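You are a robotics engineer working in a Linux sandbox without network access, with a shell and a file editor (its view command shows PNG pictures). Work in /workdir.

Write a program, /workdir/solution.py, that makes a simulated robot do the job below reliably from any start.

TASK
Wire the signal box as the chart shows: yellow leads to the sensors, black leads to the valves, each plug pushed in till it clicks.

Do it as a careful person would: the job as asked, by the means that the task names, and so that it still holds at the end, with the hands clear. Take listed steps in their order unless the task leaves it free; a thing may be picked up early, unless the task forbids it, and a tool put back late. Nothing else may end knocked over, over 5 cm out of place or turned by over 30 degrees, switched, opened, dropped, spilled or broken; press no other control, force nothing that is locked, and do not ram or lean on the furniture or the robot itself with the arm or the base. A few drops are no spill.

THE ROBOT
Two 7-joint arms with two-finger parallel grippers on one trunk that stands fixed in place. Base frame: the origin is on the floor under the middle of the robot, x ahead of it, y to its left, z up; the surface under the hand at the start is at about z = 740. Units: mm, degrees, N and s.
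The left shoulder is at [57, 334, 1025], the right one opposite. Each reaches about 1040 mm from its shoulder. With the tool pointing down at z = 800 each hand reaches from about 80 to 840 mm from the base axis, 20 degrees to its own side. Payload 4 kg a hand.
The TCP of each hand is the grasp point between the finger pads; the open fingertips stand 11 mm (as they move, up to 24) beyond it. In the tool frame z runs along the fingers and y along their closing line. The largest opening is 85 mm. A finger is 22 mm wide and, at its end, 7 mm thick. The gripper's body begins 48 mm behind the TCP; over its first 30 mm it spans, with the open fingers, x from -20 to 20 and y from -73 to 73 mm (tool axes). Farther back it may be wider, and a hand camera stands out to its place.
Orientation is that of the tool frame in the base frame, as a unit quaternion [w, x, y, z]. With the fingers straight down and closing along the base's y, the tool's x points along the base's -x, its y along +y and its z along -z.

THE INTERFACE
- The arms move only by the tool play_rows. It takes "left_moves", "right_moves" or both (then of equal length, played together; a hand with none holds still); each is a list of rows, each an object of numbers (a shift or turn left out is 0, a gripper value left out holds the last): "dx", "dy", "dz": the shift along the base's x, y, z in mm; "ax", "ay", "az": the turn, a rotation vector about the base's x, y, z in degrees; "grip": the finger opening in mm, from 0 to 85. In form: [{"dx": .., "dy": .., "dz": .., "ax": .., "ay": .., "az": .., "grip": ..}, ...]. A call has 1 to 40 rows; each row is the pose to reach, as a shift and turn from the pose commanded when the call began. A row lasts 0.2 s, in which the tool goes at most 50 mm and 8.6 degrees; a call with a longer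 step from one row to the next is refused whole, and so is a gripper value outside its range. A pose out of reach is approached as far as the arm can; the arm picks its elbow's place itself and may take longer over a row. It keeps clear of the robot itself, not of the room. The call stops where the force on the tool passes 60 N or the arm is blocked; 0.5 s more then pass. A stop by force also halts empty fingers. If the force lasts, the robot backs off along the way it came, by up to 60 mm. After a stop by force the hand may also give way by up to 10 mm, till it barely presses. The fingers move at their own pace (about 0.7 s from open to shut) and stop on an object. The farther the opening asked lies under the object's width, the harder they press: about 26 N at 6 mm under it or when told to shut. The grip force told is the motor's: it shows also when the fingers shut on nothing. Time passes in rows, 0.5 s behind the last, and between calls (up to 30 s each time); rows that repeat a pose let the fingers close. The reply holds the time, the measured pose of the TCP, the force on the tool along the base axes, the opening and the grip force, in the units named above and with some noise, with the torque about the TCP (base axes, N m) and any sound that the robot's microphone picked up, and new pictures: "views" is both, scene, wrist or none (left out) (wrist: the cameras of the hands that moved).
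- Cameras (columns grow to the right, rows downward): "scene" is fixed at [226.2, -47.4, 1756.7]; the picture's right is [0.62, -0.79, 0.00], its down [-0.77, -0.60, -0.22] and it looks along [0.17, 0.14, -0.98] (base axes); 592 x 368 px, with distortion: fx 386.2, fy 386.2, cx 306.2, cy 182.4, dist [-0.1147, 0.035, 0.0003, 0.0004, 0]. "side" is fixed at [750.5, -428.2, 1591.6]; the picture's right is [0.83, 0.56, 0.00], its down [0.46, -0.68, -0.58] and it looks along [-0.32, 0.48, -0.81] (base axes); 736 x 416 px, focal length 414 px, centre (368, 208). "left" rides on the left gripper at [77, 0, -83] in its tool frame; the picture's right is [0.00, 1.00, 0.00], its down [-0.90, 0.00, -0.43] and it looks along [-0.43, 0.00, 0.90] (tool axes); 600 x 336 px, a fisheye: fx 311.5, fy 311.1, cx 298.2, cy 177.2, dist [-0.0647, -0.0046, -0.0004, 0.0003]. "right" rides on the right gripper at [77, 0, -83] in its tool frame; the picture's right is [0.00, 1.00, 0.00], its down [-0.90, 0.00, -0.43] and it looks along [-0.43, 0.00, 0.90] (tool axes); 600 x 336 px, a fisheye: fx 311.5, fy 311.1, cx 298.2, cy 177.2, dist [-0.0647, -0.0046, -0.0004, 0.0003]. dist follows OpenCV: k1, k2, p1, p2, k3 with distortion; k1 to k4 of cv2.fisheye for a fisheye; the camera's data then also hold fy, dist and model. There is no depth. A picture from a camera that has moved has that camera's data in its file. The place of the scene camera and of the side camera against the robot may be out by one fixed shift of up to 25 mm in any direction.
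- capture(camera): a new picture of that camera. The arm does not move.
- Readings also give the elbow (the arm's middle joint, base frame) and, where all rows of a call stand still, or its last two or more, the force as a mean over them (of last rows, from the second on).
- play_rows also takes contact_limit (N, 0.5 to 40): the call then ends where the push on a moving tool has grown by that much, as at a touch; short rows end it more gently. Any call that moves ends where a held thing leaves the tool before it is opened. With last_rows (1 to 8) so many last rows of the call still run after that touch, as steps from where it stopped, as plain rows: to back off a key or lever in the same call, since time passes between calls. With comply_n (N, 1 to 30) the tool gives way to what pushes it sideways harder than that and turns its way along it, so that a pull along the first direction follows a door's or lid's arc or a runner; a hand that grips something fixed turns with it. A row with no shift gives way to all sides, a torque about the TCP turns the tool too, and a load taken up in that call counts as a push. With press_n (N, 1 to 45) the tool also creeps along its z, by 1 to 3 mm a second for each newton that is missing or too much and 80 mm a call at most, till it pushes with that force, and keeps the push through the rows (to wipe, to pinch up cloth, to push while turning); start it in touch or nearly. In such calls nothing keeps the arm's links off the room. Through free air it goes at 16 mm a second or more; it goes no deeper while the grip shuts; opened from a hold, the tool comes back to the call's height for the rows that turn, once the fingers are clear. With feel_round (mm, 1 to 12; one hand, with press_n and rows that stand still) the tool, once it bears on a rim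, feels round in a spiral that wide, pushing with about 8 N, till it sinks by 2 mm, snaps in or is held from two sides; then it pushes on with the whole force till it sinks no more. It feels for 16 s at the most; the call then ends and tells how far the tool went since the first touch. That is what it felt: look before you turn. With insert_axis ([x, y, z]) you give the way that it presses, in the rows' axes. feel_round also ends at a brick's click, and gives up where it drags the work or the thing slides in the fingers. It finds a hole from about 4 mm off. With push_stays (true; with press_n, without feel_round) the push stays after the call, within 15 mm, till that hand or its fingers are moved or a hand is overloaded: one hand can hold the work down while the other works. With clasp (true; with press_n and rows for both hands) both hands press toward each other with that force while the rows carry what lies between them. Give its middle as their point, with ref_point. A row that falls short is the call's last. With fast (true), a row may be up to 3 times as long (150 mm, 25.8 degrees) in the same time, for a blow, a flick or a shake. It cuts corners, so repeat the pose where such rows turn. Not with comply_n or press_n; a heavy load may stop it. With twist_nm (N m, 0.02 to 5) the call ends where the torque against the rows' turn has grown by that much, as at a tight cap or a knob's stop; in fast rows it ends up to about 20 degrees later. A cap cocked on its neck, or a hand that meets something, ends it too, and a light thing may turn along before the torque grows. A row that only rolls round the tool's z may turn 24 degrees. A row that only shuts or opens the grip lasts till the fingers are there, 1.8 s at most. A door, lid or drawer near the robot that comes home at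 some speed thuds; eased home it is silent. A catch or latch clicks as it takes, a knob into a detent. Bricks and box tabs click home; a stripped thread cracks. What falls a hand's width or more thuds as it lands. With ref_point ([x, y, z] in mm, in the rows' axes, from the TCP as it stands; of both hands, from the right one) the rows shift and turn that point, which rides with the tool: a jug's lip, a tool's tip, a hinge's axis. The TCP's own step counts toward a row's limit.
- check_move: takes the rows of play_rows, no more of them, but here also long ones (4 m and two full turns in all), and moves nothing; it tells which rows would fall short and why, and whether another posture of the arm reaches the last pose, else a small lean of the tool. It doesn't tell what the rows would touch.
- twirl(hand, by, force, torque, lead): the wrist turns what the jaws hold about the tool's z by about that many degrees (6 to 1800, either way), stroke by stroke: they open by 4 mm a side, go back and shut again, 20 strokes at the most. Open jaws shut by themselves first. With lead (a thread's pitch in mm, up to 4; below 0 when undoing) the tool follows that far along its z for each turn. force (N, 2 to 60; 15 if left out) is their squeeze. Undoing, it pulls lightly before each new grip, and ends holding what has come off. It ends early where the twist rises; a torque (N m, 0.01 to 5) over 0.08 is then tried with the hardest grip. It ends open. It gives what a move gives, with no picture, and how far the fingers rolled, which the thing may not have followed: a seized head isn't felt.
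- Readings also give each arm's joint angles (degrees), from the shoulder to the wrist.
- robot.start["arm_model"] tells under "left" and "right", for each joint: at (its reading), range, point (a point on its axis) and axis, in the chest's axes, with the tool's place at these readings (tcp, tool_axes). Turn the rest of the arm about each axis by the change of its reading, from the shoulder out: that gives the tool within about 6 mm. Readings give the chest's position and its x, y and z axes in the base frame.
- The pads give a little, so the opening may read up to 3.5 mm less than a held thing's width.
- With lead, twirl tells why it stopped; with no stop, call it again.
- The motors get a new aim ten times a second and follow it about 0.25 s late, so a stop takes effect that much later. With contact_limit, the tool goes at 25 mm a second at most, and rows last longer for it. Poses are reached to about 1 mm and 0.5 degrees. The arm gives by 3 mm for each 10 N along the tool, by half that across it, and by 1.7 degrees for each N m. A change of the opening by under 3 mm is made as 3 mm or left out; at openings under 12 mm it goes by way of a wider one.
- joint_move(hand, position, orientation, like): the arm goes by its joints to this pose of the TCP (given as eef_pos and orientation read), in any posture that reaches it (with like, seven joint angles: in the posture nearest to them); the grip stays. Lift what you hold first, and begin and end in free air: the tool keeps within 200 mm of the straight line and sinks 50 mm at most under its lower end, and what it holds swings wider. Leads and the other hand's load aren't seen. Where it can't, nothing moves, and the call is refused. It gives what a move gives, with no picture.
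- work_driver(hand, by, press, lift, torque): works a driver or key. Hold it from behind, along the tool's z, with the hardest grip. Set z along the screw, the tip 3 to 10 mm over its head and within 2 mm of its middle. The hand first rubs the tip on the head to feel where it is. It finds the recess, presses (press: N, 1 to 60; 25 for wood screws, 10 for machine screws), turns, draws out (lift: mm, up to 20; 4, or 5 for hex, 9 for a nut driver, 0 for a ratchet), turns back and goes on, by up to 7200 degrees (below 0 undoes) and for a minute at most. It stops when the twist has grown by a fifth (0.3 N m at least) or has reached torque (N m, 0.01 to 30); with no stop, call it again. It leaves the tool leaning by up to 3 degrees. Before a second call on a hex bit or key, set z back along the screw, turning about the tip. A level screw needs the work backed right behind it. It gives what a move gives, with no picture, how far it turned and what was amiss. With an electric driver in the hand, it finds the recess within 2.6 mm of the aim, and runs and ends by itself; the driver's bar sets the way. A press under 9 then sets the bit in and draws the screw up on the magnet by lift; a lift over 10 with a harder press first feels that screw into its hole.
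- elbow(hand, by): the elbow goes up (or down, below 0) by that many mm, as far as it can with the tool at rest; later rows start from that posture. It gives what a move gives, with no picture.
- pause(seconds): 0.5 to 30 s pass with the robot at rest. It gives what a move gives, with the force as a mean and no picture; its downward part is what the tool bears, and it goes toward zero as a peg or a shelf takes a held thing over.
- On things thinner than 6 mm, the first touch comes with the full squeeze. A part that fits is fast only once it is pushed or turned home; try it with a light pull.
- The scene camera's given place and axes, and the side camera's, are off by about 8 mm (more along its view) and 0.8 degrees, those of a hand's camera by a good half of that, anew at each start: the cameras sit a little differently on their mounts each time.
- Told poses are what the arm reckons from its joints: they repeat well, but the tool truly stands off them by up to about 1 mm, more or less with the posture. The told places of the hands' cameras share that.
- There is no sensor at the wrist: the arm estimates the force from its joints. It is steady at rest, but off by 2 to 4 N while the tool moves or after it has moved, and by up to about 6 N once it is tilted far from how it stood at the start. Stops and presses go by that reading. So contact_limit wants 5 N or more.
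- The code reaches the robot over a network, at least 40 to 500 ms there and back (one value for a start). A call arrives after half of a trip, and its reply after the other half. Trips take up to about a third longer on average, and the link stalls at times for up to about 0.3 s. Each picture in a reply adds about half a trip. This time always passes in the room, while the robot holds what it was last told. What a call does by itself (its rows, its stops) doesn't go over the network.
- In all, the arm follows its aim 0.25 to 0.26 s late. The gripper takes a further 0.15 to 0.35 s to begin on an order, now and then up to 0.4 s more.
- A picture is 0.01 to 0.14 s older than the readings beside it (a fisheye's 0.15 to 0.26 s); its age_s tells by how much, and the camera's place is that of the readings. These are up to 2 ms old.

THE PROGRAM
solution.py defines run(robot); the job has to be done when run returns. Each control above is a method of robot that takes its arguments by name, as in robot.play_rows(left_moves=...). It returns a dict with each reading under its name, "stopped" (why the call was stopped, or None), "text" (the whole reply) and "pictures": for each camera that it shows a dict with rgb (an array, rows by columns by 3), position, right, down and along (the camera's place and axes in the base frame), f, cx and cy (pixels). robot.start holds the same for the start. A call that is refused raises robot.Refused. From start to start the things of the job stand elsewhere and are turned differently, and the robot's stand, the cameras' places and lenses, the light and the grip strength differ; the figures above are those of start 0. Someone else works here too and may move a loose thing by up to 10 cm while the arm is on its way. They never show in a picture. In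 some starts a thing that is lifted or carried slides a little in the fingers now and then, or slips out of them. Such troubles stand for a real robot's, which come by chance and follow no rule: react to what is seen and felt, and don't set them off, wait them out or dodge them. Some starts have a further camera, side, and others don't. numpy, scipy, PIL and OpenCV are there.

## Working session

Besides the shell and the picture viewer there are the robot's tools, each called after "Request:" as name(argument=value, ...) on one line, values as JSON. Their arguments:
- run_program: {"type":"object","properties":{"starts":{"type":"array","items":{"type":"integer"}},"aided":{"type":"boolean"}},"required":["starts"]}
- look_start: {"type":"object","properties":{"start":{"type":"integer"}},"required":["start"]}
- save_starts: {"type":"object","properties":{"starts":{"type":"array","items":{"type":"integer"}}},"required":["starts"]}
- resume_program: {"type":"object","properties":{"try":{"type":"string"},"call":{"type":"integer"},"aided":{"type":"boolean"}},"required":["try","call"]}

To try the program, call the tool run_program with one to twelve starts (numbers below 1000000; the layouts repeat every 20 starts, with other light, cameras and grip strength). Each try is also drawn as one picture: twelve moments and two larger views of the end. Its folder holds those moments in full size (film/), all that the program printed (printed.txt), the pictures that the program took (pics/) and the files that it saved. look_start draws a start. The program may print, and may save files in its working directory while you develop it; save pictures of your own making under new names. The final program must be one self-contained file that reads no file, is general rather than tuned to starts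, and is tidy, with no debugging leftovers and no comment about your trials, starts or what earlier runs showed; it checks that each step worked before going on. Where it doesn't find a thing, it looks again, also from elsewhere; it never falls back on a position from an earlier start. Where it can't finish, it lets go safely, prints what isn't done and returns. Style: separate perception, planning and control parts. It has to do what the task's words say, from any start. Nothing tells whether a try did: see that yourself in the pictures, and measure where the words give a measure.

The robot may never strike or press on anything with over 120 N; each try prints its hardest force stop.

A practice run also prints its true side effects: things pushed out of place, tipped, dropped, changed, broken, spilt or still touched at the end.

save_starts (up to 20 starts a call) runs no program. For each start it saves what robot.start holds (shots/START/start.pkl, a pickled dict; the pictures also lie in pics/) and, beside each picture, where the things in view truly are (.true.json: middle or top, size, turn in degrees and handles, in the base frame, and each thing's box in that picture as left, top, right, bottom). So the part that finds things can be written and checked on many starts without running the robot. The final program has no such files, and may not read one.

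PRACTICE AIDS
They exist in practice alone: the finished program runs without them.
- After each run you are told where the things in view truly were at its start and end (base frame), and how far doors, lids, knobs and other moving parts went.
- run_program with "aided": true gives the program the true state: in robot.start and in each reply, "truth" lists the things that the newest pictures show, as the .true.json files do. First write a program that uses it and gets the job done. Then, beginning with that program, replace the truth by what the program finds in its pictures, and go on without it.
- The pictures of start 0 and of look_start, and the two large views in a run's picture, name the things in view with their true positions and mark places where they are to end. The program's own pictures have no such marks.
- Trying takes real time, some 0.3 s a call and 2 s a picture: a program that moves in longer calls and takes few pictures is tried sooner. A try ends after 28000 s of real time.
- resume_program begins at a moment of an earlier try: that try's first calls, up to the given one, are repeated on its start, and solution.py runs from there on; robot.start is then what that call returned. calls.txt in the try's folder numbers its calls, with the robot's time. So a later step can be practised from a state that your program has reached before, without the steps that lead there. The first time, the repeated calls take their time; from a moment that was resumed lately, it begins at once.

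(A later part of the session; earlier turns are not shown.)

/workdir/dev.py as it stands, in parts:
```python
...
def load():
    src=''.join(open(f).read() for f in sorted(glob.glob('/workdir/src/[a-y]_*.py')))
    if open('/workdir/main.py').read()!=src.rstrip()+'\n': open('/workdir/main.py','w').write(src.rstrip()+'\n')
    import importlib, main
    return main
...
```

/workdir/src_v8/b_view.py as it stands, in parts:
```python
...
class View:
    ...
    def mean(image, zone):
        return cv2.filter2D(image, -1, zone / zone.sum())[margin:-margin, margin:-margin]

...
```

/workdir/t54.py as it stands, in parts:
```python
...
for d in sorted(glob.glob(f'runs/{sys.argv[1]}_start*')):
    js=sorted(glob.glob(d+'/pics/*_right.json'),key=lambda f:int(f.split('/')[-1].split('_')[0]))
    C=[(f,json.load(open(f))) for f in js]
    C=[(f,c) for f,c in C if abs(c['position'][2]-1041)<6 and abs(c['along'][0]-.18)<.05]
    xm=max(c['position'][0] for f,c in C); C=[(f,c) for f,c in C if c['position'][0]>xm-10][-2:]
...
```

View /workdir/tmp/a.png

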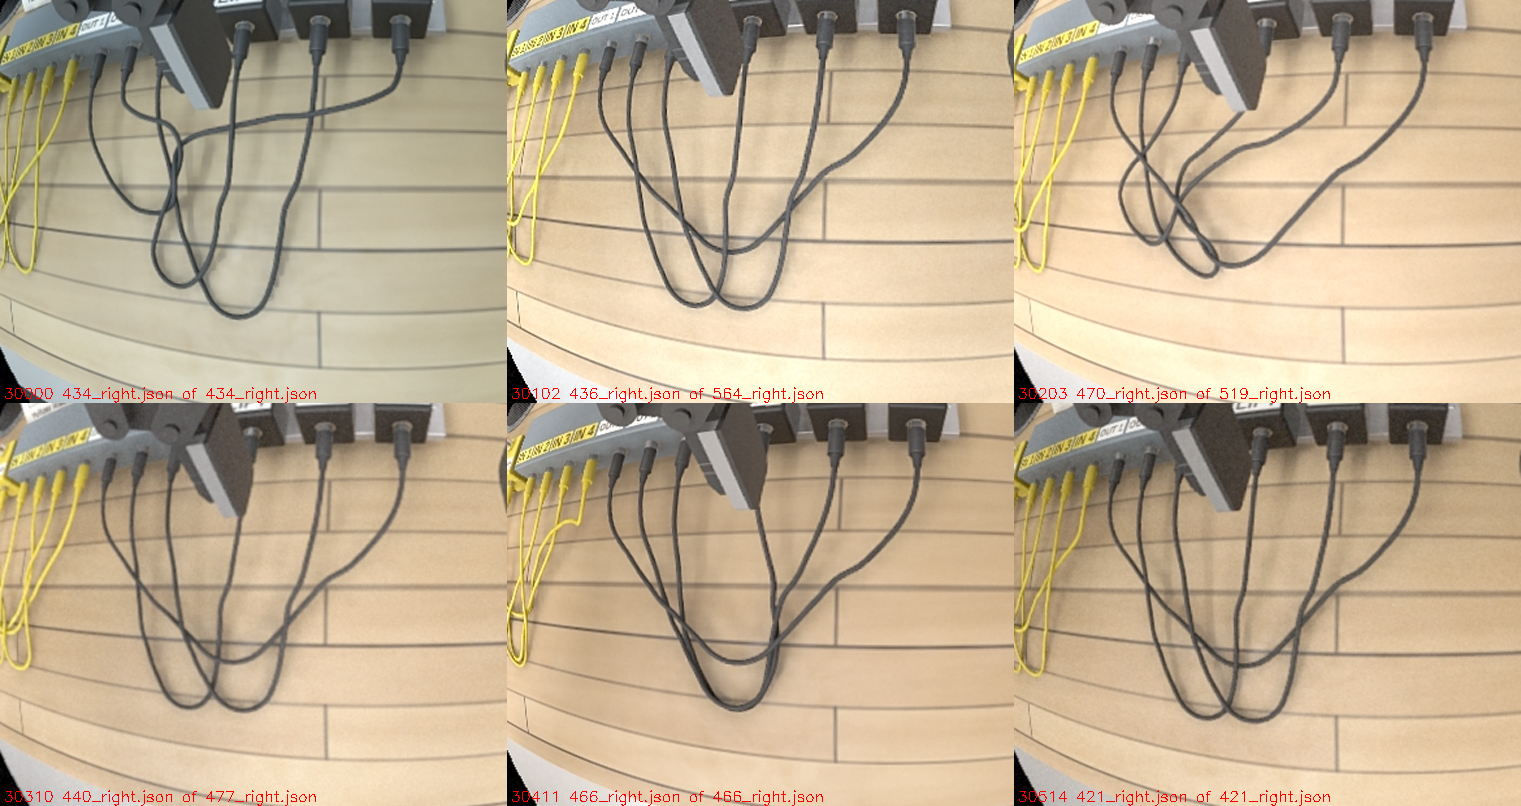

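View /workdir/tmp/b.png

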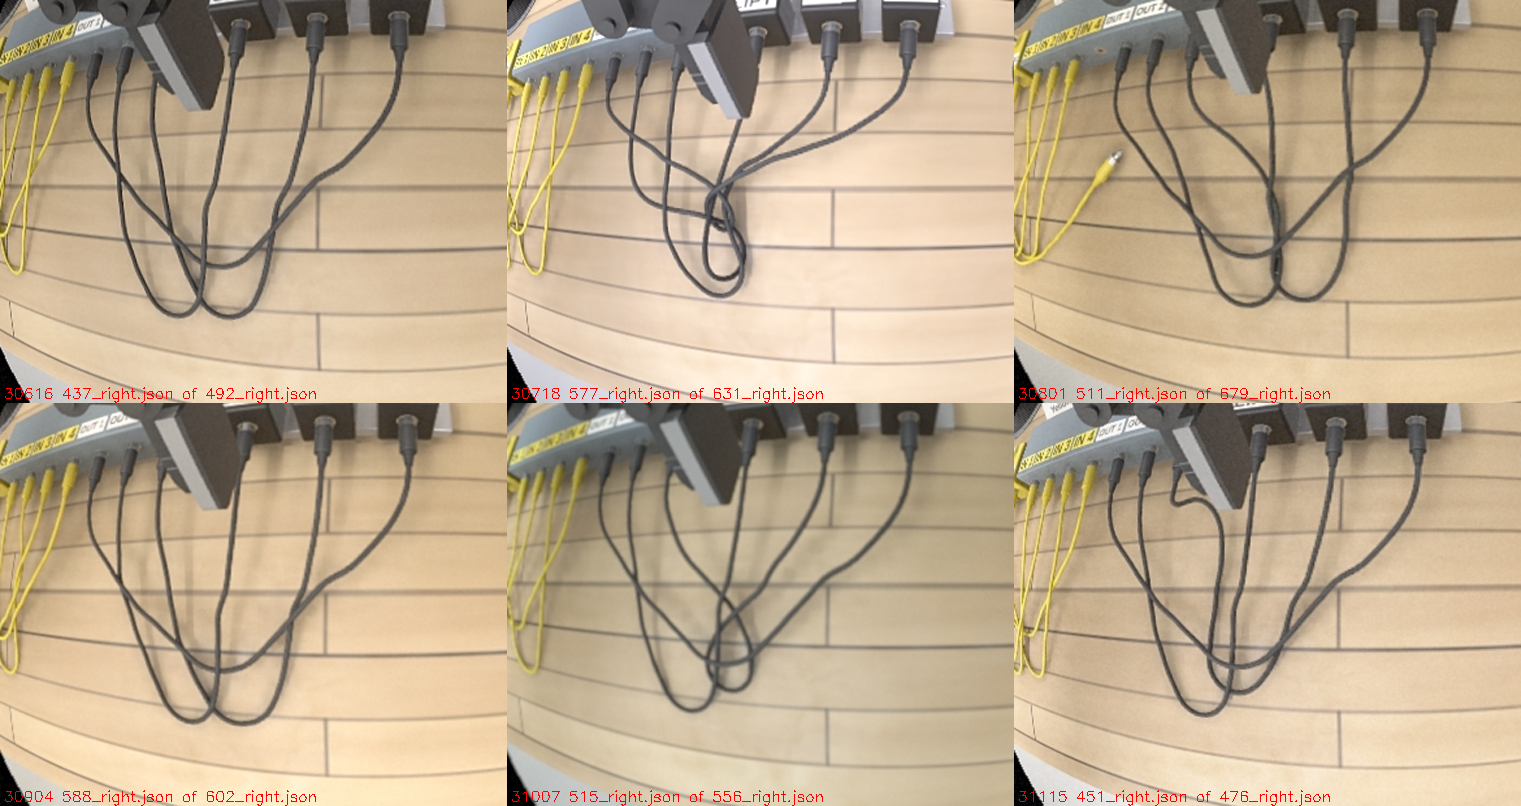

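```bash
cd /workdir && cat > t55.py <<'EOF'
# sequence of the black side in a tidy run
import sys,glob,json,cv2,numpy as np
def grid(ims,cols,out):
    H=max(i.shape[0] for i in ims); W=max(i.shape[1] for i in ims); rows=(len(ims)+cols-1)//cols
    o=np.zeros((H*rows,W*cols,3),np.uint8)
    for k,i in enumerate(ims):
        r,c=divmod(k,cols); o[r*H:r*H+i.shape[0],c*W:c*W+i.shape[1]]=i
    cv2.imwrite(out,o)
for run,out in zip(sys.argv[1:],'abc'):
    d='runs/'+run; ims=[]; prev=None
    js=sorted(glob.glob(d+'/pics/*_right.json'),key=lambda f:int(f.split('/')[-1].split('_')[0]))
    C=[(f,json.load(open(f))) for f in js]
    C=[(f,c) for f,c in C if abs(c['position'][2]-1041)<6 and abs(c['along'][0]-.18)<.05 and abs(c['right'][1]-1)<.01]
    xm=max(c['position'][0] for f,c in C); ym=min(c['position'][1] for f,c in C)
    C=[(f,c) for f,c in C if c['position'][0]>xm-10 and c['position'][1]<ym+70]
    for f,c in C:
        im=cv2.imread(f.replace('.json','.png'))[::-1,::-1]
        im=(255*(im/255)**.7).astype(np.uint8)[20:330,30:400].copy()
        g=cv2.GaussianBlur(im[:,70:,2].astype(np.float32),(0,0),1.5); g/=np.median(g)
        if prev is not None and (abs(g-prev)>.15).mean()<.003: continue
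        prev=g
        cv2.putText(im,run.split('start')[1]+' '+f.split('/')[-1][:3],(3,im.shape[0]-5),0,.5,(0,0,255),1); ims.append(im)
    print(run,len(ims)); grid(ims[-12:],4,f'tmp/{out}.png')
EOF
python t55.py 020_start30000 020_start30203 020_start30718
```

```text
020_start30000 14
020_start30203 15
020_start30718 15
```

View /workdir/tmp/a.png

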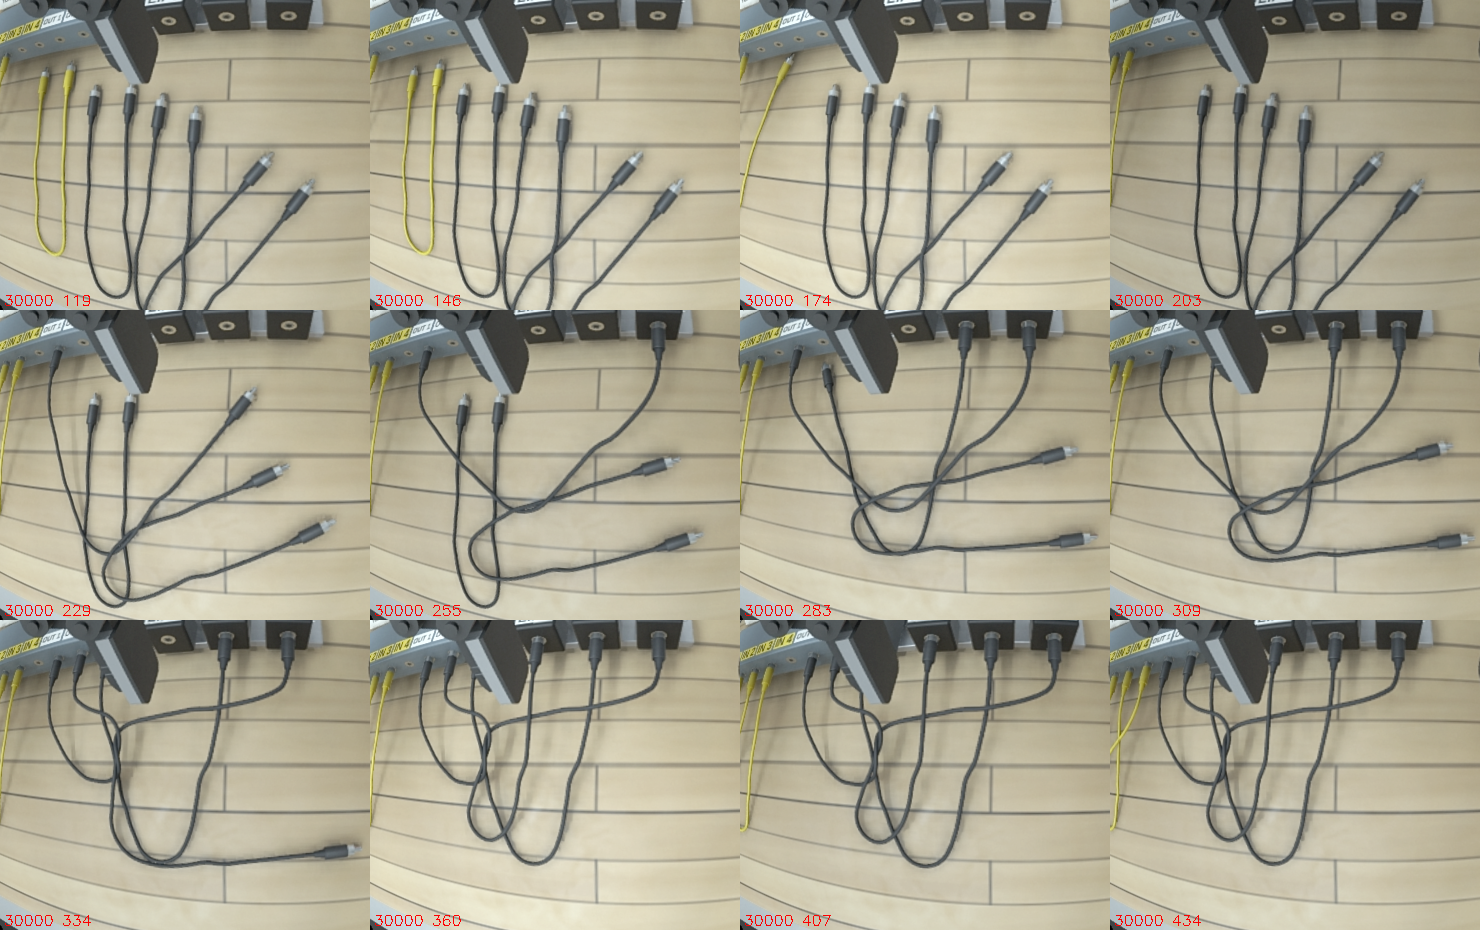

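View /workdir/tmp/b.png

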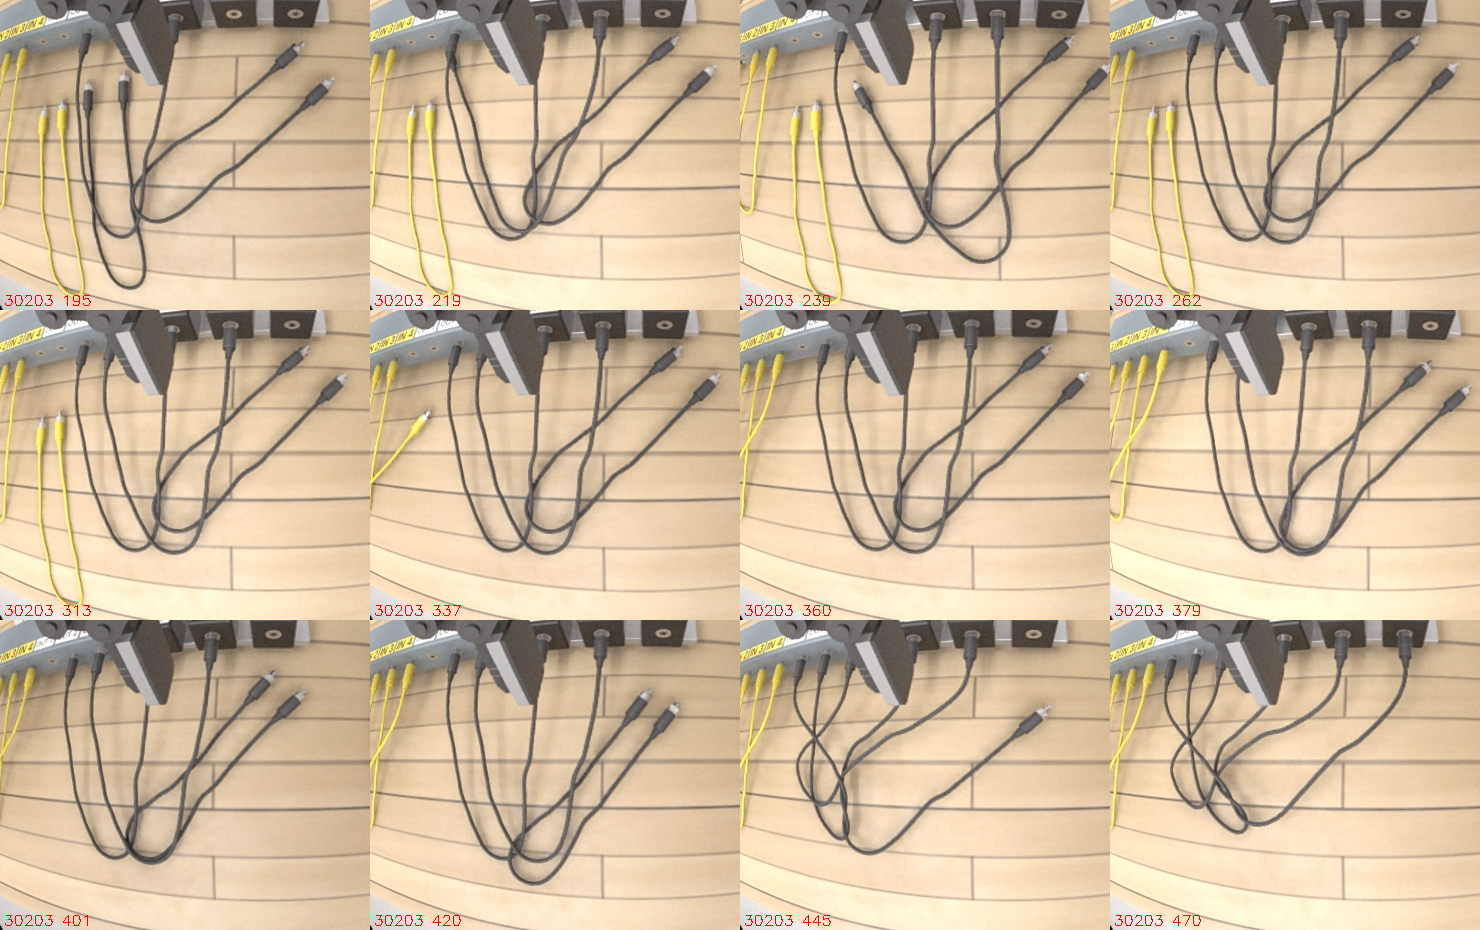

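View /workdir/tmp/c.png

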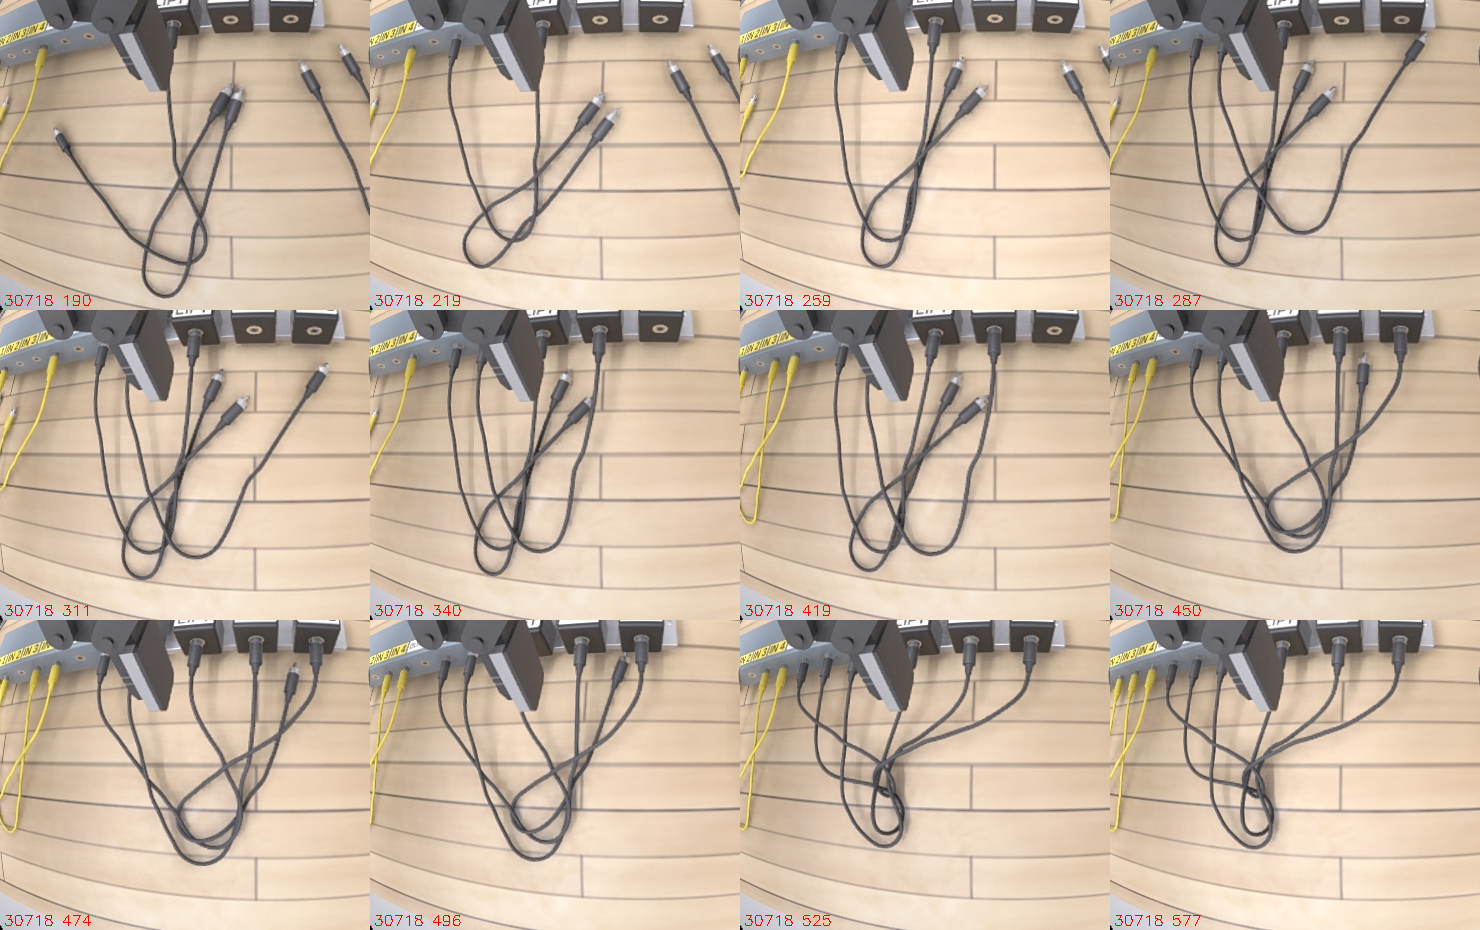

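```bash
cd /workdir && cmp solution.py runs/020_start30000/solution.py && echo same && sed -n '60,66p' runs/020_start30718/calls.txt | cut -c1-260; echo; cat runs/020_*/calls.txt | grep -i -o "thud\|pop[a-z]*\|snap\|left the tool\|blocked\|force on the tool [a-z ]*\|refused" | sort | uniq -c; grep -c . runs/020_*/calls.txt | head -3; grep -i -l "stop" runs/020_*/calls.txt | wc -l
```

```text
same
60 251.1 s play_rows
61 254.7 s play_rows
62 255.7 s play_rows
63 260.6 s play_rows
64 263.0 s play_rows
65 264.5 s play_rows
66 266.7 s play_rows

runs/020_start30000/calls.txt:386
runs/020_start30102/calls.txt:511
runs/020_start30203/calls.txt:466
0
```

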